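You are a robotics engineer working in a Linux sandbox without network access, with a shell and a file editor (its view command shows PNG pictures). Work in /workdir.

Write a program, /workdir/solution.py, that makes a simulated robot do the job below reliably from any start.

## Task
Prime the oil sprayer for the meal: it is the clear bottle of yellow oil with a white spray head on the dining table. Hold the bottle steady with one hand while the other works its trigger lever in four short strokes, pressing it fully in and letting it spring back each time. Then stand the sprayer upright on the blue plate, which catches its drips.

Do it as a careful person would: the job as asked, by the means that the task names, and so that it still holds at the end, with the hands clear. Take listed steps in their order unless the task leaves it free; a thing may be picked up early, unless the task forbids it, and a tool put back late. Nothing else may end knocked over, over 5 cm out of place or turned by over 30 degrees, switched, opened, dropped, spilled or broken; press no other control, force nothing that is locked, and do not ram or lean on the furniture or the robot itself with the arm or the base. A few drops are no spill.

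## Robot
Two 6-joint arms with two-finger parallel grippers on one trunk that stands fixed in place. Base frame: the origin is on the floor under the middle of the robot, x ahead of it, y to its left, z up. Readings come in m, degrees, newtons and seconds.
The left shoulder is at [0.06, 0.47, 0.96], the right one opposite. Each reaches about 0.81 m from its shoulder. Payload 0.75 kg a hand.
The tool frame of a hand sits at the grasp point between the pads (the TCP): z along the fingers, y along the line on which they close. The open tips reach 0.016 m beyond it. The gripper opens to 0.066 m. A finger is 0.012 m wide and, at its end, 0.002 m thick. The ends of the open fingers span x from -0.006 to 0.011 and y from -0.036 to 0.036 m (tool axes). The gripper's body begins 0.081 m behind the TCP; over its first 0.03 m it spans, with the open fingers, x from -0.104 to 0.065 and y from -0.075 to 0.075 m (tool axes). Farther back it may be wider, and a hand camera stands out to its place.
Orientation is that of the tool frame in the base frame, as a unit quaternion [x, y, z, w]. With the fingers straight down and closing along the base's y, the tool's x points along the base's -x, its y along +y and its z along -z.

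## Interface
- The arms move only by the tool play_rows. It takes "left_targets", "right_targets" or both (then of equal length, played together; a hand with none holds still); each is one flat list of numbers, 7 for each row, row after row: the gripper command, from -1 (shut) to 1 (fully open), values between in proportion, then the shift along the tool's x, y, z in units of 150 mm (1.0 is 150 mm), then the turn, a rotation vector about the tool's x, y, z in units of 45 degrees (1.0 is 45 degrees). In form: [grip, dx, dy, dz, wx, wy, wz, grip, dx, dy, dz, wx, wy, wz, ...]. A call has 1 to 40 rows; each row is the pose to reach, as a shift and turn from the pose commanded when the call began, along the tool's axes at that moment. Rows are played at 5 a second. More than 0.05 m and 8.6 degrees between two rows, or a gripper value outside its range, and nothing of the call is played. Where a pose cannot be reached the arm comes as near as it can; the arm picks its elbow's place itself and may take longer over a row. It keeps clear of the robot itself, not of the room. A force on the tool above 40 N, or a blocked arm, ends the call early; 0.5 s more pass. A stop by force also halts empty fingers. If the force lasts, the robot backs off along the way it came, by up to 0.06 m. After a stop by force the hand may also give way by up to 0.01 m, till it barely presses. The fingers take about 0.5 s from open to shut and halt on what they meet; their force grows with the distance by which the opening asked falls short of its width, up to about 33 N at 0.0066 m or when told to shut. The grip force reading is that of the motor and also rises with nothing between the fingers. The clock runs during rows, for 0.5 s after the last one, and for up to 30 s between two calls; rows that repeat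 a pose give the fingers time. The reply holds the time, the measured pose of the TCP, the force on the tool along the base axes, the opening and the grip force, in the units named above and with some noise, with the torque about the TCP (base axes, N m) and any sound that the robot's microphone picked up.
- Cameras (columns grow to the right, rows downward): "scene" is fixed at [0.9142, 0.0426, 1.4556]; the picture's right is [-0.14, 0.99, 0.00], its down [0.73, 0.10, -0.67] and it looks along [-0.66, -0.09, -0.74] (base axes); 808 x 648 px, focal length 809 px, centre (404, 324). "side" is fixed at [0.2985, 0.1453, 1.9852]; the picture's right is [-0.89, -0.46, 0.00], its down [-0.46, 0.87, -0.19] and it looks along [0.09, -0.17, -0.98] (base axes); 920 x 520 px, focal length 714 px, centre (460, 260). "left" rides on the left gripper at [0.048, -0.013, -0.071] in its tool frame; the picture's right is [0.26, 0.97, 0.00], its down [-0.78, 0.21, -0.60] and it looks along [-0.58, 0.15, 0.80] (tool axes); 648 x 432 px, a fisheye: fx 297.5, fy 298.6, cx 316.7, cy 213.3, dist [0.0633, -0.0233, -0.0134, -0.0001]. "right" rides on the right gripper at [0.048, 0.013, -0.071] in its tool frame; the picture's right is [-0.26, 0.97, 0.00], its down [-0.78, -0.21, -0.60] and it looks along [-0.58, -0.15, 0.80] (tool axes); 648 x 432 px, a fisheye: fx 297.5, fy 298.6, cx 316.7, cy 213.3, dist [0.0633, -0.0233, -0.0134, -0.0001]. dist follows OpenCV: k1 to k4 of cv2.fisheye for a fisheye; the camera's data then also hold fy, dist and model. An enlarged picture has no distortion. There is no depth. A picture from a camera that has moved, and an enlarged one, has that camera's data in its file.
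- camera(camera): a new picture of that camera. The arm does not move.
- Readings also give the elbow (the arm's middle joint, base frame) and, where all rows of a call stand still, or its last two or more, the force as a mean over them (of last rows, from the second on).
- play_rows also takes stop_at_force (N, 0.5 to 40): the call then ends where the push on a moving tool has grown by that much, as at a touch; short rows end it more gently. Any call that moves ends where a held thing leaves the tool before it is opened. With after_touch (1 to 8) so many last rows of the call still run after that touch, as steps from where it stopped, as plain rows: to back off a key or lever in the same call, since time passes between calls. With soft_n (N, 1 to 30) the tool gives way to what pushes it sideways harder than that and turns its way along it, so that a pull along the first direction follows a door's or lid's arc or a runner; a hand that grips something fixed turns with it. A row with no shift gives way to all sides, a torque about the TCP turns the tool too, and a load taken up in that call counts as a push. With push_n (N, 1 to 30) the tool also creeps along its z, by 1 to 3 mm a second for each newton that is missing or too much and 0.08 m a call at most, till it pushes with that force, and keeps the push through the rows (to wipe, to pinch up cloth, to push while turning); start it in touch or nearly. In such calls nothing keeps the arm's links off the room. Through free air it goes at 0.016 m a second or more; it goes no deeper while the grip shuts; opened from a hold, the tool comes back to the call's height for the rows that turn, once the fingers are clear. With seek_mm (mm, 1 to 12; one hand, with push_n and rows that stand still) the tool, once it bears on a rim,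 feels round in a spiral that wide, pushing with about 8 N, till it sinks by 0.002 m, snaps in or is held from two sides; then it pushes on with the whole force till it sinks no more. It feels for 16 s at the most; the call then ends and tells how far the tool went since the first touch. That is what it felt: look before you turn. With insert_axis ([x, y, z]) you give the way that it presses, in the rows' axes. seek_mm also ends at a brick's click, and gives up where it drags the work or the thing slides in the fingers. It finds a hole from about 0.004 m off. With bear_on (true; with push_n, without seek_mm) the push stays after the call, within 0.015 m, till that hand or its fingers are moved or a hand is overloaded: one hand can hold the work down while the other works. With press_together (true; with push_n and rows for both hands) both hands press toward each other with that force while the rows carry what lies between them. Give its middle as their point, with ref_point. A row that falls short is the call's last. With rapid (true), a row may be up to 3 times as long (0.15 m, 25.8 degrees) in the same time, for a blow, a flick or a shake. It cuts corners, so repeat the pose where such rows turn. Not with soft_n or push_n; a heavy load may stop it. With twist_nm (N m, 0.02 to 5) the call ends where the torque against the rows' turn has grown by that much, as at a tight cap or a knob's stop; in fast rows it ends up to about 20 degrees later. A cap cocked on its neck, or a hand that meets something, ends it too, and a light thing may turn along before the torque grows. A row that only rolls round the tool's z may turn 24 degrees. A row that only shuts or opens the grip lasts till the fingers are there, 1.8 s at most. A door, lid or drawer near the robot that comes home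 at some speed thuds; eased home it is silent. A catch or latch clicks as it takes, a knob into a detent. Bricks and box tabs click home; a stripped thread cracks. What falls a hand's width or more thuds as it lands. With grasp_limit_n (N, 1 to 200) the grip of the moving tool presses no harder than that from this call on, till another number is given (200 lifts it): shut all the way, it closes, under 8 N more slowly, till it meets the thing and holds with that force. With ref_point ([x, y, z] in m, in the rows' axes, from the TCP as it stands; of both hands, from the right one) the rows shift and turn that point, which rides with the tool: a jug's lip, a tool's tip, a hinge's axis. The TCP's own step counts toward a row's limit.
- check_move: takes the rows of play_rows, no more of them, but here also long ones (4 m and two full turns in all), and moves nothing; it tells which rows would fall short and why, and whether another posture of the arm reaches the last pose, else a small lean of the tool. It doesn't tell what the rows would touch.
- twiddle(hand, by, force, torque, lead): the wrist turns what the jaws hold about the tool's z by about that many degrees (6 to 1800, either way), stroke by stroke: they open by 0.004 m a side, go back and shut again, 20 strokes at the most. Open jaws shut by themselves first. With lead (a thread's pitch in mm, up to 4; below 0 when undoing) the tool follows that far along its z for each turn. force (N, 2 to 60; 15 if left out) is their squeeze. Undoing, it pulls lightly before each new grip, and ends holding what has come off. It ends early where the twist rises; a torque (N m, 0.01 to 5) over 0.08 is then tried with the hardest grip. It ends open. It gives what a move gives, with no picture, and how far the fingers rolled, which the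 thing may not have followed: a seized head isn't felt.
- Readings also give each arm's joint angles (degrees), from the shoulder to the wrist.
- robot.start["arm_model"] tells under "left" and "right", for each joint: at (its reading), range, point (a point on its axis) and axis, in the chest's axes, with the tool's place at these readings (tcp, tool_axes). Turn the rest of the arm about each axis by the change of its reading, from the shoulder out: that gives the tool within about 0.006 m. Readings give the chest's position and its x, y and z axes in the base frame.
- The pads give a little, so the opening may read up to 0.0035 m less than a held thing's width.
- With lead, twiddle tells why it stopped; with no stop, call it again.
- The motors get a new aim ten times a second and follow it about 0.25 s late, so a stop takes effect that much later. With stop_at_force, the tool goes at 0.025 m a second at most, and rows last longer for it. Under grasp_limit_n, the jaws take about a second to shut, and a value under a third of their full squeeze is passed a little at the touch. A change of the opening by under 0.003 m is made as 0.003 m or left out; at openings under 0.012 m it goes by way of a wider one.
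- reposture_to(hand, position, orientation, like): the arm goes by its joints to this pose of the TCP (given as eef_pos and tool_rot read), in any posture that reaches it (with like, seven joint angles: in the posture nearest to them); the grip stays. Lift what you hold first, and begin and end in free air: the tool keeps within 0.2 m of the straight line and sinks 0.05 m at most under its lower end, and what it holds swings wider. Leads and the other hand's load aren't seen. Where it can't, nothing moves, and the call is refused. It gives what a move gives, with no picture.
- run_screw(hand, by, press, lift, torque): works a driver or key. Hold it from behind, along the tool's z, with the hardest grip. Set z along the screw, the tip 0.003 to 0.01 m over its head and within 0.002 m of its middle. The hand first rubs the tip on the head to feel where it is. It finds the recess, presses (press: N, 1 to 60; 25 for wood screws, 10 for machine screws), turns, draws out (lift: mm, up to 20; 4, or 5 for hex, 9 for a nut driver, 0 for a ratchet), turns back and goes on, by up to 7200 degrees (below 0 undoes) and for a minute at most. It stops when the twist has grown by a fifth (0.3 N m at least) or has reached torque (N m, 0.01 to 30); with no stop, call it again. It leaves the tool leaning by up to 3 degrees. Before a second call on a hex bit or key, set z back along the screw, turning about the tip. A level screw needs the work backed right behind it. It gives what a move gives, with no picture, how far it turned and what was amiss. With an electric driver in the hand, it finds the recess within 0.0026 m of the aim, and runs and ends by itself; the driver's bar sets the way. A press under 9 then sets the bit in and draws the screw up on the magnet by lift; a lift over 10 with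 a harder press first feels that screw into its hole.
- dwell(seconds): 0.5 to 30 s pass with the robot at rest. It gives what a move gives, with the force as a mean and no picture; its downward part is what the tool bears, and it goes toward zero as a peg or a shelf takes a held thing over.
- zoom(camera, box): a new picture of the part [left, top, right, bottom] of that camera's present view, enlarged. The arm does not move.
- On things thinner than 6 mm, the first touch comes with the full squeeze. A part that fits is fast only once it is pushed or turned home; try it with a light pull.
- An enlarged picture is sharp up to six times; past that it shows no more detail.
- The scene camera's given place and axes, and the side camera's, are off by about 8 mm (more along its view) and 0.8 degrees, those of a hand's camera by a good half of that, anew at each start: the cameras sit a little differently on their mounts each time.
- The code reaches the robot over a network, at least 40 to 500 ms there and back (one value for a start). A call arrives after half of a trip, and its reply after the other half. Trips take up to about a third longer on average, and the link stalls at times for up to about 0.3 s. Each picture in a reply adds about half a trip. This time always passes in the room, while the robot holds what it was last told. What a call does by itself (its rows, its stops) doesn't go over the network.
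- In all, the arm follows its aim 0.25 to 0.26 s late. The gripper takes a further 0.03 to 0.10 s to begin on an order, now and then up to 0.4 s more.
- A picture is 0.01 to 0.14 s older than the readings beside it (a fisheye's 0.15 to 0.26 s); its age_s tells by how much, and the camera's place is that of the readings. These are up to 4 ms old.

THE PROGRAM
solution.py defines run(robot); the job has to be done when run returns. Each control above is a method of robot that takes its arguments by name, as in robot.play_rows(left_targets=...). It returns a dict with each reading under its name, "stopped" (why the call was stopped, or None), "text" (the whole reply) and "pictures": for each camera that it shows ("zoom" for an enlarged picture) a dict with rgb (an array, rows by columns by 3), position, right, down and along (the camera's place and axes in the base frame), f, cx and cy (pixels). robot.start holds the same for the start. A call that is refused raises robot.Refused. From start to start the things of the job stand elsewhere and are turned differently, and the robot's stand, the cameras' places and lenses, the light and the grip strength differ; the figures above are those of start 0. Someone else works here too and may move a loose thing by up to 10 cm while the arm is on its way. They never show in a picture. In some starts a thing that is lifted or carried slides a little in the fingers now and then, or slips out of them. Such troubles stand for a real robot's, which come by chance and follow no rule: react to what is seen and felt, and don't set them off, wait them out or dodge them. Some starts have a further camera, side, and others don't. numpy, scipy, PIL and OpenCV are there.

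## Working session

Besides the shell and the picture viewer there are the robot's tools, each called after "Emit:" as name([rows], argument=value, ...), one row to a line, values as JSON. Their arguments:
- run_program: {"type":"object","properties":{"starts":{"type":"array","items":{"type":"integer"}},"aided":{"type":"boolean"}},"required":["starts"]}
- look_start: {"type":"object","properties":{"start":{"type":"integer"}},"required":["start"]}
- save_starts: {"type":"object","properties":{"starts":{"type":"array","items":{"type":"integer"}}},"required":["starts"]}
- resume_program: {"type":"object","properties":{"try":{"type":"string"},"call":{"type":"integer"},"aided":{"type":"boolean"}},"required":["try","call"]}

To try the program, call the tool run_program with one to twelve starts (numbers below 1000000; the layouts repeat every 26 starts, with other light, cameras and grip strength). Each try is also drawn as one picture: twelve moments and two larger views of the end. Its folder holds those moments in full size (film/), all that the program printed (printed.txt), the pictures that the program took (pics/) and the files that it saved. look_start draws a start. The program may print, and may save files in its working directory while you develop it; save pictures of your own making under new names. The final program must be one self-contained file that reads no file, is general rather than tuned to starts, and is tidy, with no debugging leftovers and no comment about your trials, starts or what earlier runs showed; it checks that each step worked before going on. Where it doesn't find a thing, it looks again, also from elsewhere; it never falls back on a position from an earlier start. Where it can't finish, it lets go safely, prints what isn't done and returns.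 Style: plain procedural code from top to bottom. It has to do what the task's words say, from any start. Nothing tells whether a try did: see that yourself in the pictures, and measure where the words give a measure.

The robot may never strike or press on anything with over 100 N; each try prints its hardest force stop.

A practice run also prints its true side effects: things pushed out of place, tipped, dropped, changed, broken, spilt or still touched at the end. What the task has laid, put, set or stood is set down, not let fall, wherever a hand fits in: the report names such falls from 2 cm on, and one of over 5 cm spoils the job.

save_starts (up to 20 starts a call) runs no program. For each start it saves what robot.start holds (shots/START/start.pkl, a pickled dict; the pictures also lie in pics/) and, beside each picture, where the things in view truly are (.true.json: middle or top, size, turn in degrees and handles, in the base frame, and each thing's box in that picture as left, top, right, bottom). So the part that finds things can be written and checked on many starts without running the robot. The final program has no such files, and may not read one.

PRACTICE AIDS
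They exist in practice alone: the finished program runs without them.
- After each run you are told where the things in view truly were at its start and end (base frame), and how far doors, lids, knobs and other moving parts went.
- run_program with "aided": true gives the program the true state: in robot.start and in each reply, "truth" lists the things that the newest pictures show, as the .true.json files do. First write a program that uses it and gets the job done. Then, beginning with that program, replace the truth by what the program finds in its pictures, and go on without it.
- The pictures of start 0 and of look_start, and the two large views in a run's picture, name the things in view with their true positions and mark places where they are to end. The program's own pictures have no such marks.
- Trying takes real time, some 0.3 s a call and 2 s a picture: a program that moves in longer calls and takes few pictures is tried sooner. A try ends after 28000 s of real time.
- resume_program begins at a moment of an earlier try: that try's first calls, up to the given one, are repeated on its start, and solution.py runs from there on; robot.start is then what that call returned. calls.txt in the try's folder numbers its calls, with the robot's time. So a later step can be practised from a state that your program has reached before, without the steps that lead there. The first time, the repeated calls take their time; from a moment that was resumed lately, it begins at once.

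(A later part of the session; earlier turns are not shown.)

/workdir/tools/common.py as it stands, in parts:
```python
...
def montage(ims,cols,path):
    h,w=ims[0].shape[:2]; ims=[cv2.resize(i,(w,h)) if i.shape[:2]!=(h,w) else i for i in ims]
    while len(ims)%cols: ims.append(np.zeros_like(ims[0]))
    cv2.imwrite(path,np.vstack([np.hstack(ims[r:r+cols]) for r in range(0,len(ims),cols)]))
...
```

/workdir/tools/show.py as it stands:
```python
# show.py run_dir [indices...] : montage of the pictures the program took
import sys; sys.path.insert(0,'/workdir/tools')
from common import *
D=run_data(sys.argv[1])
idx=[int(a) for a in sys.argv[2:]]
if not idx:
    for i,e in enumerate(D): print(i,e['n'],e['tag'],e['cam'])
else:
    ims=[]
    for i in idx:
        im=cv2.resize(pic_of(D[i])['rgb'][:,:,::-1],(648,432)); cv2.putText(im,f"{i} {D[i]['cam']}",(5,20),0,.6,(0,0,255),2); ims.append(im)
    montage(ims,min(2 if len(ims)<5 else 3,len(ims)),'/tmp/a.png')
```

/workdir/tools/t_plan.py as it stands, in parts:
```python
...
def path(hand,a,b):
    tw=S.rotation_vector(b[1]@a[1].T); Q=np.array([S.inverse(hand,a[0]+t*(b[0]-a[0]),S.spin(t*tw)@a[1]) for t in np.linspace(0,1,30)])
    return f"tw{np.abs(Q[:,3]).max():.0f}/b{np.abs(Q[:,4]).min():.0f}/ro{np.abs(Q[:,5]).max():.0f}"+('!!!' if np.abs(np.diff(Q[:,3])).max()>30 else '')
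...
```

```bash
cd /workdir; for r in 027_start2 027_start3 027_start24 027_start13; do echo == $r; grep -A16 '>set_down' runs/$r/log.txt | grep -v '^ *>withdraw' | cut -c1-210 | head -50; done
```

```text
== 027_start2
>set_down #32
  drive r [ 0.576 -0.158  0.884] F[ 7  6 -4] o0.0567 err [-0.7 -0.8 -0.8] [-0.3  0.  -0.2] t53.4 [true (0.577,-0.162,0.764) nz 159 tilt 3 trig -0.0]
  drive r [ 0.576 -0.157  0.871] F[ 8 11 -5] o0.0567 err [-0.3 -0.  -1.4] [-0.1  0.   0.1] t55.6 [true (0.578,-0.161,0.751) nz 159 tilt 2 trig -0.0]
  drive r [ 0.578 -0.155  0.869] F[ 0 -1  3] o0.0567 err [ 1.7  1.5 10.1] [-0.  -0.5  0.3] t57.8 [true (0.579,-0.160,0.750) nz 159 tilt 2 trig -0.0]
  travel r [ 0.578 -0.155  0.869] F[-4 -6  1] o0.0567 err [-0.1  0.1  0.1] q[49.8, 60.0, 0.0, 56.9, 101.6, -78.4, -66.8] t58.5
  set_grip r [ 0.578 -0.155  0.868] F[-3 -5  0] o0.066 [true (0.575,-0.158,0.750) nz 159 tilt 1 trig -0.0]
  drive r [ 0.504 -0.102  0.865] F[ 7 10 -2] o0.066 err [ 0.1  1.1 -3.6] [-0.   0.5  0.4] t63.5 [true (0.575,-0.159,0.750) nz 159 tilt 0 trig -0.0]
  travel r [ 0.515 -0.084  1.033] F[-1  0 -6] o0.066 err [ 0.7  1.8 -3.9] q[59.0, 47.0, 0.0, 49.1, 106.1, -86.4, -64.6] t64.5
>survey #39
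  travel r [ 0.299 -0.284  1.187] F[7 7 6] o0.066 err [-2.6 -2.4  5.2] q[40.0, -18.9, 0.0, 87.0, -3.0, 92.9, 9.7] t69.8
  search_sprayer [17] foot [ 0.6083 -0.1613  0.7597] lean [1.2 0.9] nz 0.0 q [0.81, 0.72, 1.76]
  search_sprayer [18] foot [ 0.5916 -0.169   0.7557] lean [-2.1  0.9] nz 0.0 q [0.83, 0.74, 1.7]
  search_sprayer [19] None
  search_plate [0.536 0.036 0.75 ] 0.96 true [0.509, 0.045, 0.761]
<survey foot [ 0.599 -0.164  0.75 ] nz 160 plate [0.536 0.036 0.75 ] obst 34 [true (0.575,-0.159,0.750) nz 159 tilt 0 trig -0.0]
plan_grasp namespace(hand='right', grasp=(65), foot=array([0.536, 0.036, 0.75 ]), direction=(87.5), final=True, cost=(7.231503839944422))
--
>set_down #116
  drive r [0.504 0.05  0.889] F[ 0  2 -2] o0.0573 err [0.8 1.2 8.1] [ 0.4 -0.4 -0. ] t185.1 [true (0.517,0.039,0.782) nz 159 tilt 0 trig -0.0]
  travel r [0.504 0.05  0.888] F[-4 -4 -2] o0.0573 err [ 0.4 -0.3 -0.8] q[43.9, 47.1, 0.0, 80.1, -44.0, -28.7, 33.0] t185.9
  set_grip r [0.504 0.05  0.889] F[-5 -4  3] o0.066 [true (0.517,0.038,0.755) nz 159 tilt 0 trig -0.0]
  drive r [ 0.465 -0.031  0.886] F[ 1  0 -2] o0.066 err [ 0.  -0.5 -2.9] [-0.1  0.3 -0.1] t190.6 [true (0.517,0.038,0.755) nz 159 tilt 0 trig -0.0]
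  travel r [ 0.468 -0.027  1.143] F[ 1 -1 -7] o0.066 err [-0.   0.8  1.7] q[39.7, 16.3, 0.0, 97.3, -37.9, -40.2, 22.2] t191.8
>survey #121
  travel r [ 0.299 -0.283  1.19 ] F[ 3  2 -8] o0.066 err [-2.3 -1.7  8.1] q[40.3, -19.0, 0.0, 86.7, -3.3, 92.6, 10.1] t195.1
  search_sprayer [53] foot [0.5278 0.0302 0.7447] lean [0.2 0.4] nz 0.0 q [0.68, 0.78, 1.84]
  search_sprayer [54] None
  search_sprayer [55] foot [0.523  0.0489 0.7462] lean [-1.1  0.4] nz -0.0 q [0.63, 0.77, 1.56]
  search_plate [0.536 0.036 0.75 ] 0.81 true [0.509, 0.045, 0.761]
<survey foot [0.534 0.03  0.75 ] nz 160 plate [0.536 0.036 0.75 ] obst 55 [true (0.517,0.038,0.755) nz 159 tilt 0 trig -0.0]
PRINT The sprayer is primed and stands on the blue plate.
END calls 125 cpu 42.1 [true (0.517,0.038,0.755) nz 159 tilt 0 trig -0.0]
== 027_start3
>set_down #79
  drive r [0.508 0.076 0.889] F[ 0  0 -4] o0.0554 err [-0.8 -0.4  0.9] [ 0.   0.2 -0. ] t159.6 [true (0.496,0.070,0.773) nz 151 tilt 2 trig -0.0]
  drive r [0.51  0.076 0.88 ] F[ 4  5 -4] o0.0554 err [ 1.6 -0.   2.8] [ 0.1 -0.2 -0.6] t162.3 [true (0.499,0.070,0.764) nz 151 tilt 1 trig -0.0]
  drive r [0.508 0.077 0.872] F[ 0  0 -3] o0.0554 err [-0.5  0.9  4.3] [ 0.3 -0.3  0.1] t165.0 [true (0.497,0.071,0.757) nz 151 tilt 1 trig -0.0]
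  drive r [0.508 0.078 0.869] F[-1  0 -1] o0.0554 err [-1.   2.1  9.6] [ 0.5 -0.7  0.5] t167.5 [true (0.498,0.072,0.755) nz 152 tilt 0 trig -0.0]
  travel r [0.508 0.078 0.869] F[-6 -6  1] o0.0554 err [-0.1  0.1  0. ] q[45.8, 52.3, 0.0, 69.9, -58.7, -21.1, 47.6] t168.6
  set_grip r [0.508 0.078 0.87 ] F[ 0 -1  1] o0.066 [true (0.497,0.072,0.755) nz 152 tilt 0 trig -0.0]
  drive r [ 0.469 -0.003  0.864] F[ 1  1 -5] o0.066 err [-1.  -0.4 -5.4] [-0.4  0.4 -0.1] t175.0 [true (0.497,0.072,0.755) nz 152 tilt 0 trig -0.0]
  travel r [0.481 0.004 1.117] F[ 0  0 -7] o0.066 err [ 2.1 -0.9 -1.5] q[41.9, 21.5, 0.0, 90.2, -42.6, -32.2, 27.0] t176.5
>survey #87
  travel r [ 0.3   -0.284  1.188] F[ 3  4 -6] o0.066 err [-1.4 -2.6  7. ] q[39.9, -18.9, 0.0, 86.7, -3.1, 92.7, 10.3] t180.0
  search_sprayer [34] foot [0.4982 0.0624 0.7504] lean [ 0.7 -0.1] nz -0.0 q [0.62, 0.64, 1.68]
  search_sprayer [35] None
  search_sprayer [36] foot [0.5016 0.0514 0.721 ] lean [-9.4  9.4] nz 0.7 q [0.49, 0.74, 1.67]
  search_plate [0.494 0.072 0.75 ] 0.82 true [0.494, 0.074, 0.761]
<survey foot [0.498 0.062 0.75 ] nz 152 plate [0.494 0.072 0.75 ] obst 162 [true (0.497,0.072,0.755) nz 152 tilt 0 trig -0.0]
== 027_start24
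>set_down #47
  drive r [ 0.52  -0.094  0.878] F[ 0  0 -2] o0.0572 err [ 1.  -1.1  1.2] [-0.1  0.3 -0.4] t80.0 [true (0.500,-0.085,0.768) nz 169 tilt 3 trig -0.0]
  drive r [ 0.517 -0.093  0.865] F[ 2  2 -5] o0.0572 err [-1.7  0.2 -0.9] [-0.2  0.2  0.1] t82.2 [true (0.497,-0.084,0.755) nz 169 tilt 3 trig -0.0]
  drive r [ 0.519 -0.093  0.859] F[ 2 -1 -3] o0.0572 err [ 0.1 -0.1  5.6] [ 0.7  0.3 -0. ] t84.4 [true (0.499,-0.084,0.750) nz 169 tilt 2 trig -0.0]
  drive r [ 0.52  -0.091  0.859] F[7 2 2] o0.0572 err [ 2.   2.4 12.1] [ 0.9 -0.4 -0.2] t86.8 [true (0.501,-0.082,0.749) nz 169 tilt 2 trig -0.0]
  travel r [ 0.521 -0.091  0.859] F[-8 -3  1] o0.0572 err [ 0.1  0.  -0. ] q[24.8, 44.3, 0.0, 91.9, -73.6, -52.0, 41.2] t87.5
  set_grip r [ 0.52  -0.091  0.859] F[-4 -2 -1] o0.066 [true (0.504,-0.084,0.750) nz 169 tilt 1 trig -0.0]
  drive r [ 0.502 -0.179  0.858] F[-1 -1 -2] o0.066 err [ 1.8 -0.4 -0.4] [-0.2 -0.2 -0.2] t92.1 [true (0.502,-0.086,0.750) nz 169 tilt 0 trig -0.0]
  travel r [ 0.516 -0.174  1.074] F[-3  0 -8] o0.066 err [0.1 0.8 0.8] q[14.9, 17.5, 0.0, 100.4, -78.0, -60.1, 34.6] t93.3
>survey #55
  travel r [ 0.3   -0.284  1.188] F[  1  -1 -11] o0.066 err [-1.6 -2.4  6.4] q[39.9, -18.9, 0.0, 86.9, -3.0, 92.7, 10.1] t97.2
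  travel l [0.3   0.283 1.187] F[10 -7 10] o0.0658 err [-1.7  2.2  5.3] q[39.9, -18.9, 0.0, 87.0, -3.0, 92.7, 10.1] t101.2
  search_sprayer [22] foot [ 0.5043 -0.0767  0.7772] lean [-0.1 -0.1] nz -0.1 q [0.9, 0.7, 1.63]
  search_sprayer [23] foot [ 0.4835 -0.0738  0.7192] lean [3.7 1.3] nz -0.1 q [0.91, 0.54, 1.67]
  search_sprayer [24] None
  search_plate [0.508 0.068 0.75 ] 0.94 true [0.51, 0.07, 0.761]
--
>set_down #139
  drive r [0.528 0.067 0.886] F[ 1  1 -4] o0.0576 err [ 0.1 -0.   1.8] [ 0.2 -0.1  0. ] t217.9 [true (0.509,0.077,0.780) nz 154 tilt 1 trig -0.0]
  drive r [0.526 0.068 0.873] F[-6 -4 -3] o0.0576 err [-2.2  1.  -1.2] [-0.4  0.1  0.2] t220.1 [true (0.507,0.078,0.767) nz 154 tilt 1 trig -0.0]
  drive r [0.529 0.067 0.862] F[ 4  4 -6] o0.0576 err [0.9 0.7 0.9] [ 0.2 -0.1  0.1] t222.3 [true (0.510,0.078,0.756) nz 154 tilt 1 trig -0.0]
  drive r [0.529 0.068 0.86 ] F[-2 -4  2] o0.0576 err [ 1.3  1.1 10.8] [ 1.1 -0.5 -0.1] t224.4 [true (0.510,0.079,0.755) nz 154 tilt 1 trig -0.0]
  travel r [0.529 0.068 0.86 ] F[-1 -2  1] o0.0576 err [ 0.1  0.  -0.1] q[43.6, 56.1, 0.0, 69.0, -44.0, -28.5, 31.0] t225.2
  set_grip r [0.53  0.068 0.861] F[-3 -4  1] o0.066 [true (0.512,0.080,0.755) nz 154 tilt 0 trig -0.0]
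  drive r [ 0.49  -0.013  0.858] F[ 6  4 -3] o0.066 err [ 0.7 -0.6 -2.9] [-0.4  0.3  0. ] t229.8 [true (0.512,0.080,0.755) nz 154 tilt 0 trig -0.0]
  travel r [ 0.491 -0.01   1.104] F[ 0 -2 -9] o0.066 err [-0.6  1.1 -0.6] q[39.7, 24.0, 0.0, 92.6, -36.2, -41.6, 18.0] t230.9
>survey #147
  travel r [ 0.299 -0.283  1.188] F[ 2 -1 -9] o0.066 err [-2.  -2.1  6.7] q[40.3, -18.9, 0.0, 86.7, -3.5, 92.8, 10.3] t234.6
  search_sprayer [61] None
  search_sprayer [62] None
  search_sprayer [63] foot [0.5465 0.0907 0.7235] lean [ 4.2 -4.5] nz 0.2 q [0.54, 0.62, 1.52]
  search_plate [0.522 0.096 0.75 ] 0.75 true [0.51, 0.07, 0.761]
  travel r [ 0.35  -0.298  1.183] F[-14  -6 -16] o0.066 err [-0.1 -0.5  2.2] q[29.0, -3.3, 0.0, 70.0, 2.8, 107.6, -29.8] t238.8
== 027_start13
>set_down #52
  drive l [0.507 0.045 0.886] F[ 1  0 -3] o0.0581 err [ 0.6 -0.3  1.3] [ 0.  -0.1 -0.2] t105.4 [true (0.502,0.045,0.778) nz -172 tilt 1 trig -0.0]
  drive l [0.507 0.045 0.875] F[ 4 -2 -5] o0.0581 err [ 0.3 -0.5  0.5] [-0.2 -0.  -0.1] t107.9 [true (0.501,0.045,0.767) nz -172 tilt 1 trig -0.0]
  drive l [0.507 0.046 0.863] F[-2  4 -4] o0.0581 err [-0.1  0.2  0.5] [0.1 0.1 0. ] t110.4 [true (0.501,0.045,0.755) nz -172 tilt 1 trig -0.0]
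  drive l [0.51  0.044 0.858] F[-1  1 -2] o0.058 err [ 3.1 -1.4  6.2] [-0.5 -0.7  0.3] t112.8 [true (0.504,0.044,0.750) nz -171 tilt 0 trig -0.0]
  drive l [0.51  0.044 0.858] F[-4  1  2] o0.058 err [ 3.1 -1.3 12. ] [-0.9 -0.7  0.2] t115.6 [true (0.504,0.044,0.750) nz -171 tilt 0 trig -0.0]
  travel l [0.51  0.044 0.858] F[-5  2 -1] o0.058 err [ 0. -0. -0.] q[28.8, 48.5, 0.0, 82.9, -79.4, -52.6, 54.7] t116.7
  set_grip l [0.51  0.044 0.858] F[-2  1  0] o0.066 [true (0.504,0.044,0.750) nz -171 tilt 0 trig -0.0]
  drive l [0.5   0.135 0.855] F[ 2  0 -2] o0.066 err [ 0.   0.8 -2.4] [ 0.2 -0.1  0.3] t122.2 [true (0.504,0.044,0.750) nz -171 tilt 0 trig -0.0]
  travel l [0.516 0.128 1.067] F[-2 -1 -8] o0.066 err [1.  0.1 0.7] q[19.2, 23.1, 0.0, 91.6, -82.5, -60.5, 47.3] t123.7
>survey #61
  travel r [ 0.299 -0.284  1.188] F[ 2  0 -9] o0.066 err [-2.4 -2.7  6.7] q[40.0, -19.1, 0.0, 86.9, -3.2, 92.6, 10.1] t128.0
  travel l [0.3   0.284 1.189] F[ 2  0 -8] o0.066 err [-1.6  2.4  7.3] q[39.9, -18.8, 0.0, 86.6, -3.2, 92.9, 10.1] t132.3
  search_sprayer [25] foot [0.5142 0.0783 0.7751] lean [-1.7  1.8] nz 0.0 q [0.91, 0.74, 1.72]
  search_sprayer [26] None
  search_sprayer [27] foot [0.5063 0.0596 0.7501] lean [1.  1.8] nz -0.0 q [0.91, 0.48, 1.56]
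--
>set_down #124
  drive l [0.513 0.054 0.894] F[ 5 -3 -3] o0.0575 err [0.6 0.2 3.1] [-0.1  0.1  0.2] t243.3 [true (0.507,0.054,0.784) nz -175 tilt 2 trig -0.0]
  drive l [0.512 0.052 0.884] F[ 3 -1 -4] o0.0575 err [-0.5 -1.4  2.2] [-0.3 -0.2  0.2] t245.8 [true (0.506,0.052,0.774) nz -175 tilt 2 trig -0.0]
  drive l [0.511 0.053 0.872] F[-4  2 -4] o0.0575 err [-2.2 -0.8 -0. ] [ 0.1  0.2 -0.2] t248.3 [true (0.505,0.053,0.762) nz -175 tilt 2 trig -0.0]
  drive l [0.51  0.053 0.861] F[-7  2 -2] o0.0575 err [-2.8 -0.5  1. ] [ 0.1  0.2 -0.1] t250.8 [true (0.504,0.053,0.751) nz -175 tilt 2 trig -0.0]
  drive l [0.513 0.05  0.858] F[ 8 -3  0] o0.0575 err [-0.  -2.9  9.4] [-0.8 -0.8 -0.2] t253.3 [true (0.507,0.050,0.750) nz -175 tilt 1 trig -0.0]
  travel l [0.513 0.05  0.858] F[-2  2  1] o0.0575 err [ 0.1  0.  -0. ] q[27.7, 49.3, 0.0, 82.7, -78.4, -55.2, 52.7] t254.5
  set_grip l [0.513 0.05  0.858] F[-1  0  1] o0.066 [true (0.507,0.049,0.750) nz -175 tilt 0 trig -0.0]
  drive l [0.505 0.141 0.856] F[ 2 -1 -2] o0.066 err [ 1.2  0.8 -2.4] [0.3 0.4 0.1] t259.9 [true (0.507,0.049,0.750) nz -175 tilt 0 trig -0.0]
  travel l [0.517 0.135 1.063] F[-1  2 -7] o0.066 err [ 0.1 -0.4 -0.2] q[18.1, 23.8, 0.0, 92.0, -81.8, -63.0, 45.0] t261.4
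>survey #133
  travel r [ 0.3   -0.284  1.19 ] F[ 4  2 -4] o0.066 err [-1.6 -2.5  8.3] q[40.0, -19.2, 0.0, 86.8, -3.2, 92.4, 10.1] t265.7
  travel l [0.3   0.284 1.189] F[ 2 -1 -9] o0.066 err [-1.7  2.4  7.5] q[40.0, -19.0, 0.0, 86.7, -3.2, 92.7, 10.4] t269.8
  search_sprayer [55] foot [0.5164 0.0847 0.7755] lean [-1.7  2. ] nz 0.0 q [0.91, 0.78, 1.73]
  search_sprayer [56] None
  search_sprayer [57] foot [0.5089 0.0685 0.7502] lean [0.8 1.8] nz -0.0 q [0.91, 0.55, 1.55]
--
>set_down #209
  drive l [0.489 0.243 0.885] F[ 1  0 -4] o0.0581 err [-0.4 -0.   1.4] [ 0.1 -0.   0.1] t409.2 [true (0.483,0.241,0.781) nz 179 tilt 1 trig -0.0]
  drive l [0.489 0.243 0.874] F[-1 -1 -4] o0.0581 err [-0.7 -0.   1.1] [-0.2 -0.1 -0. ] t411.6 [true (0.483,0.242,0.770) nz -180 tilt 0 trig -0.0]
  drive l [0.488 0.243 0.863] F[-6  1 -4] o0.0581 err [-1.8  0.1  0.5] [-0.1  0.4  0.1] t414.1 [true (0.482,0.242,0.759) nz -180 tilt 1 trig -0.0]
  drive l [0.49  0.243 0.858] F[-2  0  3] o0.0581 err [ 0.9 -0.4  7.8] [-0.6  0.   0.4] t416.7 [true (0.485,0.241,0.755) nz -180 tilt 0 trig -0.0]
  drive l [0.491 0.242 0.859] F[-5  2  8] o0.0581 err [ 1.9 -1.1 12.2] [-0.8  0.1  0.1] t419.2 [true (0.485,0.241,0.755) nz -180 tilt 0 trig -0.0]
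  travel l [0.491 0.242 0.859] F[-10   0   0] o0.0581 err [0.  0.  0.1] q[5.0, 39.7, 0.0, 103.4, -92.1, -71.7, 40.1] t420.4
  set_grip l [0.492 0.242 0.859] F[-9  0  1] o0.066 [true (0.486,0.241,0.755) nz -180 tilt 0 trig -0.0]
  drive l [0.487 0.332 0.858] F[ 9  2 -5] o0.066 err [ 2.3  0.3 -0.7] [ 0.1 -0.1 -0. ] t425.8 [true (0.486,0.241,0.755) nz -180 tilt 0 trig -0.0]
  travel l [0.509 0.335 1.032] F[-1 -2 -8] o0.066 err [0.9 0.2 2.3] q[-7.4, 17.7, 0.0, 100.2, -102.2, -78.8, 38.6] t427.3
>survey #218
  travel r [ 0.298 -0.285  1.188] F[10  6 13] o0.066 err [-3.5 -3.4  6.7] q[39.9, -18.8, 0.0, 86.6, -2.9, 93.5, 9.5] t429.3
  travel l [0.3   0.283 1.19 ] F[ 4 -2 -3] o0.066 err [-1.3  2.2  8.8] q[40.1, -19.0, 0.0, 86.5, -3.4, 92.7, 10.2] t433.8
  search_sprayer [93] foot [0.4968 0.262  0.7696] lean [-0.5  0.9] nz 0.0 q [0.65, 0.62, 1.67]
  search_sprayer [94] None
  search_sprayer [95] None
```

```bash
cd /workdir; export OMP_NUM_THREADS=1 OPENBLAS_NUM_THREADS=1; ls runs/*/data.pkl | tail -30 | tr '\n' ' '; echo; time python3 tools/t_near.py 20
```

```text
runs/010_start0/data.pkl runs/011_start0/data.pkl runs/015_start0/data.pkl runs/015_start2/data.pkl runs/015_start3/data.pkl runs/015_start4/data.pkl runs/017_start0/data.pkl runs/017_start13/data.pkl runs/017_start18/data.pkl runs/017_start3/data.pkl runs/017_start6/data.pkl runs/017_start8/data.pkl runs/020_start0/data.pkl runs/020_start3/data.pkl runs/020_start8/data.pkl runs/021_start0/data.pkl runs/021_start10/data.pkl runs/021_start12/data.pkl runs/021_start24/data.pkl runs/021_start25/data.pkl runs/021_start4/data.pkl runs/021_start6/data.pkl runs/021_start8/data.pkl runs/024_start25/data.pkl runs/027_start1/data.pkl runs/027_start12/data.pkl runs/027_start13/data.pkl runs/027_start2/data.pkl runs/027_start24/data.pkl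 runs/027_start3/data.pkl 
021_start0:9 [5.4 2.5 5.8][5.5 1.4 4.4] m2.9 t0.6 | [ 3.6 -1.2  4.5][ 4.2 -0.3  4.2] m2.9 t0.6 | [ 3.7 -1.1  5.7][ 3.8 -1.3  5.8] m2.5 t0.7
021_start10:8 [-20.2 -26.7  -9.2][-20.9 -33.5 -10.3] m2.9 t0.3 | [-24.4 -24.7  -6.2][-23.3 -21.6  -4.1] m2.6 t0.8 | [-22.  -23.8  -4.6][-21.2 -22.   -2. ] m2.2 t0.8
021_start12:12 [-0.  -4.9 -4.4][-0.5 -4.4 -3.9] m2.1 t0.0
021_start24:9 [ 12.1 -22.4 -33.1][ 11.7 -22.3 -33.3] m2.8 t0.6
021_start25:8 [-14.3  -9.7  -3.6][-16.   -6.5  -1.2] m2.9 t0.9 | [-13.8  -4.4  -9.9][-13.2  -4.5 -10. ] m2.4 t0.5 | [-10.2  -6.  -16.2][-10.6  -4.  -11.2] m2.2 t0.7
021_start4:8 [ 12.5  -0.9 -11.6][ 12.9  -0.6 -11.9] m3.1 t0.8 | [8.5 5.4 0.3][9.4 5.5 0.4] m2.5 t0.9 | [10.   5.6 -3.9][ 9.9  5.1 -0.8] m2.4 t0.8
021_start6:8 [-11.  -14.6   5.4][-10.  -13.6   4.5] m2.9 t0.6 | [-17.9 -21.1  10. ][-17.1 -20.1  10.3] m2.4 t0.9 | [-16.2 -17.6  12.1][-16.1 -16.8  12.9] m2.1 t0.8
021_start8:8 [  3.  -15.6   7.8][  2.2 -11.9   9.2] m3.0 t0.8 | [  1.7 -11.6  14.3][  1.3 -11.2  16.3] m2.8 t0.7 | [ 0.6 -6.6 19.8][  0.7 -10.   17.1] m2.1 t0.8
024_start25:9 [-14.8 -10.2  -4.9][-16.   -7.9  -3. ] m3.0 t0.9 | [-18.7   1.3  -2.2][-15.5  -1.2  -5.1] m2.6 t0.5 | [-10.6  -6.  -14.1][-11.1  -3.9  -9.3] m2.2 t0.7
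027_start13:20 [36.1 -7.1 -1.7][35.8 -8.3 -1.2] m2.7 t0.9 | [ 33.8 -34.3   4.8][ 34.8 -32.6   5.6] m2.7 t0.5 | [ 29.5 -36.3  -2.3][ 29.1 -36.2  -1.6] m2.3 t0.1
027_start13:41 [38.6 -6.6 -3. ][38.5 -7.4 -2.9] m2.8 t0.9 | [ 41.  -11.3   4.1][ 41.7 -10.4   3.1] m2.7 t0.7 | [ 41.7 -12.2   6.5][ 41.3 -11.2   6. ] m2.4 t0.5
027_start13:71 [38.7 -5.5 -3.2][38.5 -5.7 -2.5] m2.9 t0.8 | [ 37.7 -26.9   6. ][ 38.2 -26.    6.5] m2.7 t0.3 | [ 35.6 -18.9   2.3][ 35.9 -20.    3.3] m2.3 t0.3
027_start2:34 [  1.4   4.  -13.9][  2.1   3.2 -14.4] m2.7 t0.6 | [ 5.2 -6.1 -9. ][ 2.1 -0.4 -8. ] m2.2 t0.8 | [  1.9   3.5 -13.7][  2.4   4.6 -11.5] m2.3 t0.7
027_start24:15 [ 15.9  -4.3 -21.4][ 14.7  -6.8 -21.4] m2.8 t0.8 | [ 19.   15.1 -14.9][ 20.3  14.  -15.8] m2.4 t0.9 | [ 18.9  12.8 -22. ][ 19.4  12.8 -17.8] m2.5 t0.6
027_start24:36 [ 14.    5.2 -25. ][ 12.5   7.6 -23.1] m2.6 t0.7 | [ 15.6  15.6 -19.1][ 15.3  14.7 -19.3] m2.3 t0.6 | [ 14.4  15.5 -16.7][ 14.1  14.7 -15.1] m2.4 t0.9
027_start3:14 [-22.7  -8.6  13.4][-21.9  -9.7  12. ] m2.9 t0.8 | [-25.1 -12.3   4. ][-24.3 -12.5   3.3] m2.5 t0.4 | [-22.  -13.3   8. ][-23.  -10.2   8.7] m1.9 t0.7
real	0m14.970s
user	0m25.020s
sys	0m1.529s
```

```bash
cd /workdir; python3 -c "
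import sys; sys.path.insert(0,'tools')
from common import *
R=pickle.load(open('/tmp/near.pkl','rb'))
ims=[]
for n,i in R:
    if n.startswith(('027_start13:20','027_start13:71','027_start24:15')): ims+=i
montage(ims,3,'/tmp/a.png')"
```

```text
(no output)
```

View /tmp/a.png

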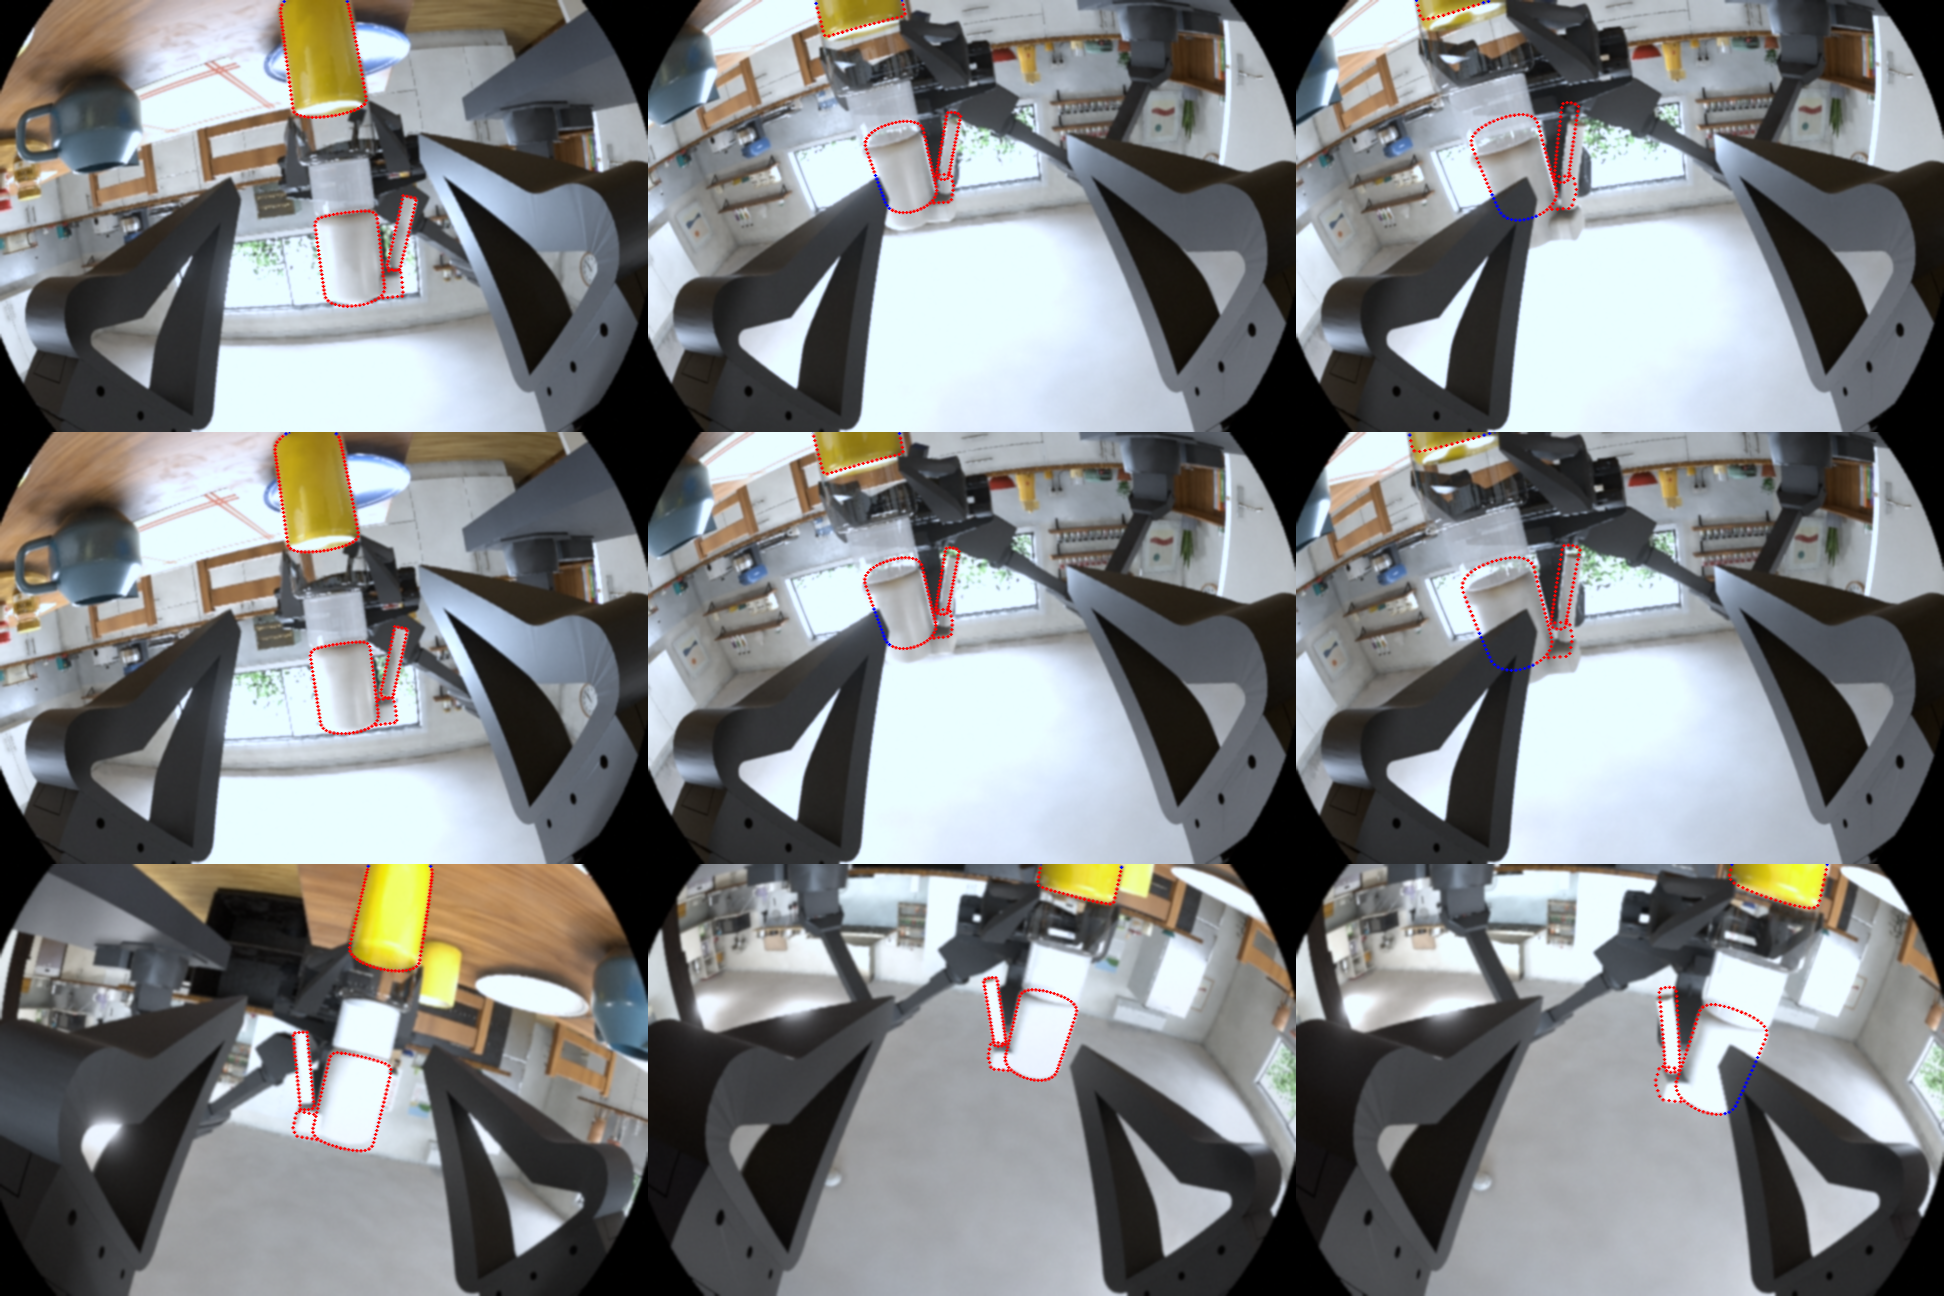

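```bash
cd /workdir; grep -A32 '>prime' runs/027_start24/log.txt | cut -c1-230 | head -75; python3 tools/show.py runs/027_start24 18 19 20 21 39 40 41 42 43
```

```text
>prime #28
  >approach_trigger #28 left 90.78
    travel l [0.506 0.036 1.146] F[-21  11  -7] o0.066 err [0.8 0.3 0.9] q[28.9, 30.8, 0.0, 55.1, -112.8, -62.7, 76.0] t51.3
    travel l [0.47  0.055 0.938] F[2 0 5] o0.066 err [-0.1 -0.5  0.6] q[29.1, 37.7, 0.0, 76.3, -113.1, -62.8, 76.2] t52.5
    fit [15] foot [ 0.4899 -0.0949  0.7568] lean [-1.1  7.4] nz 167.6 q [0.37, 0.5, 1.48]
    drive l [0.443 0.056 0.916] F[-7  4  0] o0.066 err [ 0.1  0.3 -1.9] [0.4 0.2 0.2] t57.1 [true (0.501,-0.086,0.777) nz 169 tilt 3 trig -0.0]
    drive l [0.425 0.012 0.923] F[-2  2  0] o0.066 err [-0.5 -0.5  3.5] [-0.4 -0.3 -0. ] t59.9 [true (0.501,-0.085,0.777) nz 169 tilt 3 trig -0.0]
    set_grip l [0.425 0.012 0.923] F[-4  2  1] o0.0 [true (0.501,-0.085,0.778) nz 169 tilt 3 trig -0.0]
  <approach_trigger [ 0.4055 -0.0677  0.9305]
  trigger_angle 0.75 grip point in tool [-2.9  0.1 -0.9] axis [-55.2  -0.4 -15.4] nozzle 91.0 [true (0.501,-0.085,0.778) nz 169 tilt 3 trig -0.0] [18] push 8.0 F [5.0, 4.0] o0.0572 
  drive l [ 0.406 -0.068  0.929] F[ 8 -7 -2] o0.0 err [ 0.2  0.2 -1.6] [ 0.   0.2 -0.1] t65.4 [true (0.501,-0.085,0.778) nz 169 tilt 3 trig -0.0]
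  >stroke #38 left 1.0
    trigger_angle 0.75 grip point in tool [-3.   0.1 -0.8] axis [-55.2  -0.4 -15.4] nozzle 91.3 [true (0.490,-0.075,0.777) nz 171 tilt 3 trig -0.0] [19] push 8.0 F [6.0, 5.0] o0.0572 
    trigger_angle 1.5 grip point in tool [-2.9  0.1 -0.9] axis [-55.2  -0.4 -15.4] nozzle 91.3 [true (0.490,-0.075,0.778) nz 171 tilt 3 trig -0.0] [20] push 12.5 F [13.0, 11.0] o0.0572 
PRINT Starting again: the trigger does not go fully in
>withdraw #43 left
  drive l [0.424 0.019 0.926] F[ 0  0 -3] o0.0 err [-3.9 -3.7 -3.9] [ 0.   0.1 -0.9] t74.3 [true (0.499,-0.084,0.778) nz 169 tilt 3 trig -0.0]
  travel l [0.423 0.025 1.129] F[ 2 -1 -7] o0.0 err [ 0.4 -0.7 -1.5] q[32.0, 27.2, 0.0, 82.0, -75.0, -73.4, 36.9] t75.4
  set_grip l [0.424 0.026 1.131] F[-1 -1 -8] o0.0658 [true (0.499,-0.084,0.778) nz 169 tilt 3 trig -0.0]
>straighten #46
  fit [21] foot [ 0.5216 -0.0981  0.7801] lean [-1.7  2.6] nz 169.2 q [0.8, 0.61, 1.27]
  hold grip point in tool [-2.9  0.1 -0.8] axis [-55.2  -0.2 -15.5] nozzle 91.2 z0.791 [true (0.499,-0.084,0.778) nz 169 tilt 3 trig -0.0]
>set_down #47
  drive r [ 0.52  -0.094  0.878] F[ 0  0 -2] o0.0572 err [ 1.  -1.1  1.2] [-0.1  0.3 -0.4] t80.0 [true (0.500,-0.085,0.768) nz 169 tilt 3 trig -0.0]
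  drive r [ 0.517 -0.093  0.865] F[ 2  2 -5] o0.0572 err [-1.7  0.2 -0.9] [-0.2  0.2  0.1] t82.2 [true (0.497,-0.084,0.755) nz 169 tilt 3 trig -0.0]
  drive r [ 0.519 -0.093  0.859] F[ 2 -1 -3] o0.0572 err [ 0.1 -0.1  5.6] [ 0.7  0.3 -0. ] t84.4 [true (0.499,-0.084,0.750) nz 169 tilt 2 trig -0.0]
  drive r [ 0.52  -0.091  0.859] F[7 2 2] o0.0572 err [ 2.   2.4 12.1] [ 0.9 -0.4 -0.2] t86.8 [true (0.501,-0.082,0.749) nz 169 tilt 2 trig -0.0]
  travel r [ 0.521 -0.091  0.859] F[-8 -3  1] o0.0572 err [ 0.1  0.  -0. ] q[24.8, 44.3, 0.0, 91.9, -73.6, -52.0, 41.2] t87.5
  set_grip r [ 0.52  -0.091  0.859] F[-4 -2 -1] o0.066 [true (0.504,-0.084,0.750) nz 169 tilt 1 trig -0.0]
>withdraw #53 right
  drive r [ 0.502 -0.179  0.858] F[-1 -1 -2] o0.066 err [ 1.8 -0.4 -0.4] [-0.2 -0.2 -0.2] t92.1 [true (0.502,-0.086,0.750) nz 169 tilt 0 trig -0.0]
  travel r [ 0.516 -0.174  1.074] F[-3  0 -8] o0.066 err [0.1 0.8 0.8] q[14.9, 17.5, 0.0, 100.4, -78.0, -60.1, 34.6] t93.3
>survey #55
--
>prime #83
  >approach_trigger #83 left 88.339
    travel l [0.559 0.185 1.34 ] F[-12  11  -5] o0.0658 err [-0.4  2.1  2.1] q[34.3, 5.5, 0.0, 70.9, -56.6, 15.6, 42.0] t140.9
    travel l [0.507 0.04  1.15 ] F[-21  10  -6] o0.0658 err [ 0.8 -0.2  1.3] q[28.6, 30.4, 0.0, 55.3, -112.8, -62.6, 76.0] t143.2
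    travel l [0.507 0.04  1.15 ] F[-21  10  -6] o0.0658 err [ 0.8 -0.2  1.3] q[28.6, 30.4, 0.0, 55.3, -112.8, -62.6, 76.0] t143.2
    travel l [0.472 0.06  0.941] F[ 1 -2  5] o0.0658 err [1.7 0.4 0.5] q[28.5, 37.2, 0.0, 76.6, -113.3, -62.9, 76.3] t144.4
    fit [36] foot [ 0.5083 -0.0839  0.7661] lean [-1.4 -1.3] nz 165.3 q [0.44, 0.73, 1.46]
    drive l [0.459 0.042 0.946] F[-4  4 -1] o0.0658 err [-1.4 -0.4 -1.9] [0.2 0.5 0.2] t148.3 [true (0.519,-0.086,0.790) nz 166 tilt 0 trig -0.0]
    drive l [0.446 0.003 0.952] F[ 3 -2 -1] o0.0658 err [-1.4 -0.6  1.5] [-0.3 -0.2 -0.4] t150.9 [true (0.519,-0.086,0.790) nz 166 tilt 0 trig -0.0]
    set_grip l [0.446 0.003 0.952] F[-8  4  0] o0.0 [true (0.520,-0.086,0.790) nz 166 tilt 0 trig -0.0]
  <approach_trigger [ 0.4291 -0.0749  0.9494]
  trigger_angle 0.75 grip point in tool [-0.7  0.1  0.5] axis [-55.4   0.2 -14.6] nozzle 88.4 [true (0.520,-0.086,0.790) nz 166 tilt 0 trig -0.0] [39] push 8.0 F [9.0, 4.0] o0.0574 
  drive l [ 0.429 -0.076  0.948] F[ 1 -1 -1] o0.0 err [-0.4 -1.1 -1.6] [-0.1 -0.1 -0.2] t156.4 [true (0.520,-0.086,0.791) nz 166 tilt 0 trig -0.0]
  >stroke #94 left 1.0
    trigger_angle 8.25 grip point in tool [-0.8  0.1  0.5] axis [-55.4   0.2 -14.5] nozzle 88.5 [true (0.520,-0.084,0.792) nz 166 tilt 0 trig 6.6] [40] push 8.0 F [5.0, 14.0] o0.0574 
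    trigger_angle 9.75 grip point in tool [-0.8  0.1  0.5] axis [-55.4   0.2 -14.4] nozzle 88.8 [true (0.520,-0.084,0.792) nz 166 tilt 0 trig 8.4] [41] push 10.8 F [10.0, 15.0] o0.0574 
    trigger_angle 12.75 grip point in tool [-0.8  0.1  0.6] axis [-55.5   0.2 -14.1] nozzle 88.7 [true (0.519,-0.084,0.792) nz 166 tilt 0 trig 11.6] [42] push 14.1 F [8.0, 17.0] o0.0574 
    trigger_angle 15.0 grip point in tool [-1.  -0.1  0.4] axis [-55.5  -0.5 -14. ] nozzle 88.6 [true (0.518,-0.082,0.792) nz 167 tilt 1 trig 14.8] [43] push 17.2 F [11.0, 22.0] o0.0576 
    trigger_angle 17.75 grip point in tool [-1.3 -0.1  0.3] axis [-55.6  -1.1 -13.8] nozzle 88.8 [true (0.516,-0.081,0.792) nz 167 tilt 2 trig 17.7] [44] push 19.8 F [28.0, 24.0] o0.0576 
    trigger_angle 20.5 grip point in tool [-1.8 -0.3 -0. ] axis [-55.6  -2.1 -13.7] nozzle 89.8 [true (0.516,-0.080,0.792) nz 167 tilt 3 trig 20.0] [45] push 21.8 F [21.0, 29.0] o0.0576 
  trigger_angle 2.5 grip point in tool [-1.8 -0.3 -0.1] axis [-55.4  -2.4 -14.3] nozzle 90.7 [true (0.518,-0.086,0.790) nz 167 tilt 2 trig -0.0] [46] push 21.8 F [16.0, 4.0] o0.0576 
  drive l [ 0.427 -0.077  0.948] F[ 11 -10  -2] o0.0 err [-3.1  0.1 -3.8] [ 0.5  0.2 -0.5] t173.1 [true (0.519,-0.086,0.791) nz 167 tilt 2 trig -0.0]
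  drive l [ 0.428 -0.078  0.951] F[ 2 -3 -2] o0.0 err [-1.8 -0.7 -0.9] [ 0.4  0.2 -0.4] t174.8 [true (0.519,-0.086,0.791) nz 167 tilt 2 trig -0.0]
  >stroke #110 left 1.0
    trigger_angle 20.75 grip point in tool [-1.8 -0.3 -0.1] axis [-55.5  -2.5 -13.9] nozzle 91.0 [true (0.515,-0.080,0.793) nz 168 tilt 3 trig 20.0] [47] push 21.8 F [27.0, 28.0] o0.0576 
  trigger_angle 2.5 grip point in tool [-2.  -0.4 -0.3] axis [-55.4  -2.9 -14.5] nozzle 91.4 [true (0.518,-0.085,0.790) nz 167 tilt 3 trig -0.0] [48] push 21.8 F [8.0, 7.0] o0.0576 
  >stroke #114 left 1.0
    trigger_angle 20.75 grip point in tool [-2.  -0.4 -0.2] axis [-55.7  -3.1 -12.9] nozzle 91.4 [true (0.516,-0.080,0.792) nz 167 tilt 4 trig 20.0] [49] push 21.8 F [26.0, 22.0] o0.0578 
  trigger_angle 3.25 grip point in tool [-2.1 -0.4 -0.3] axis [-55.6  -3.3 -13.4] nozzle 91.2 [true (0.518,-0.085,0.790) nz 167 tilt 3 trig -0.0] [50] push 21.8 F [15.0, 5.0] o0.0578 
  >stroke #118 left 1.0
    trigger_angle 20.5 grip point in tool [-2.  -0.4 -0.2] axis [-55.9  -3.5 -12.2] nozzle 91.3 [true (0.516,-0.079,0.793) nz 167 tilt 4 trig 20.0] [51] push 21.8 F [18.0, 27.0] o0.0578 
  trigger_angle 3.0 grip point in tool [-2.  -0.4 -0.4] axis [-55.6  -3.5 -13.6] nozzle 91.2 [true (0.518,-0.085,0.790) nz 167 tilt 3 trig -0.0] [52] push 21.8 F [6.0, 9.0] o0.0578 
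  >withdraw #122 left
```

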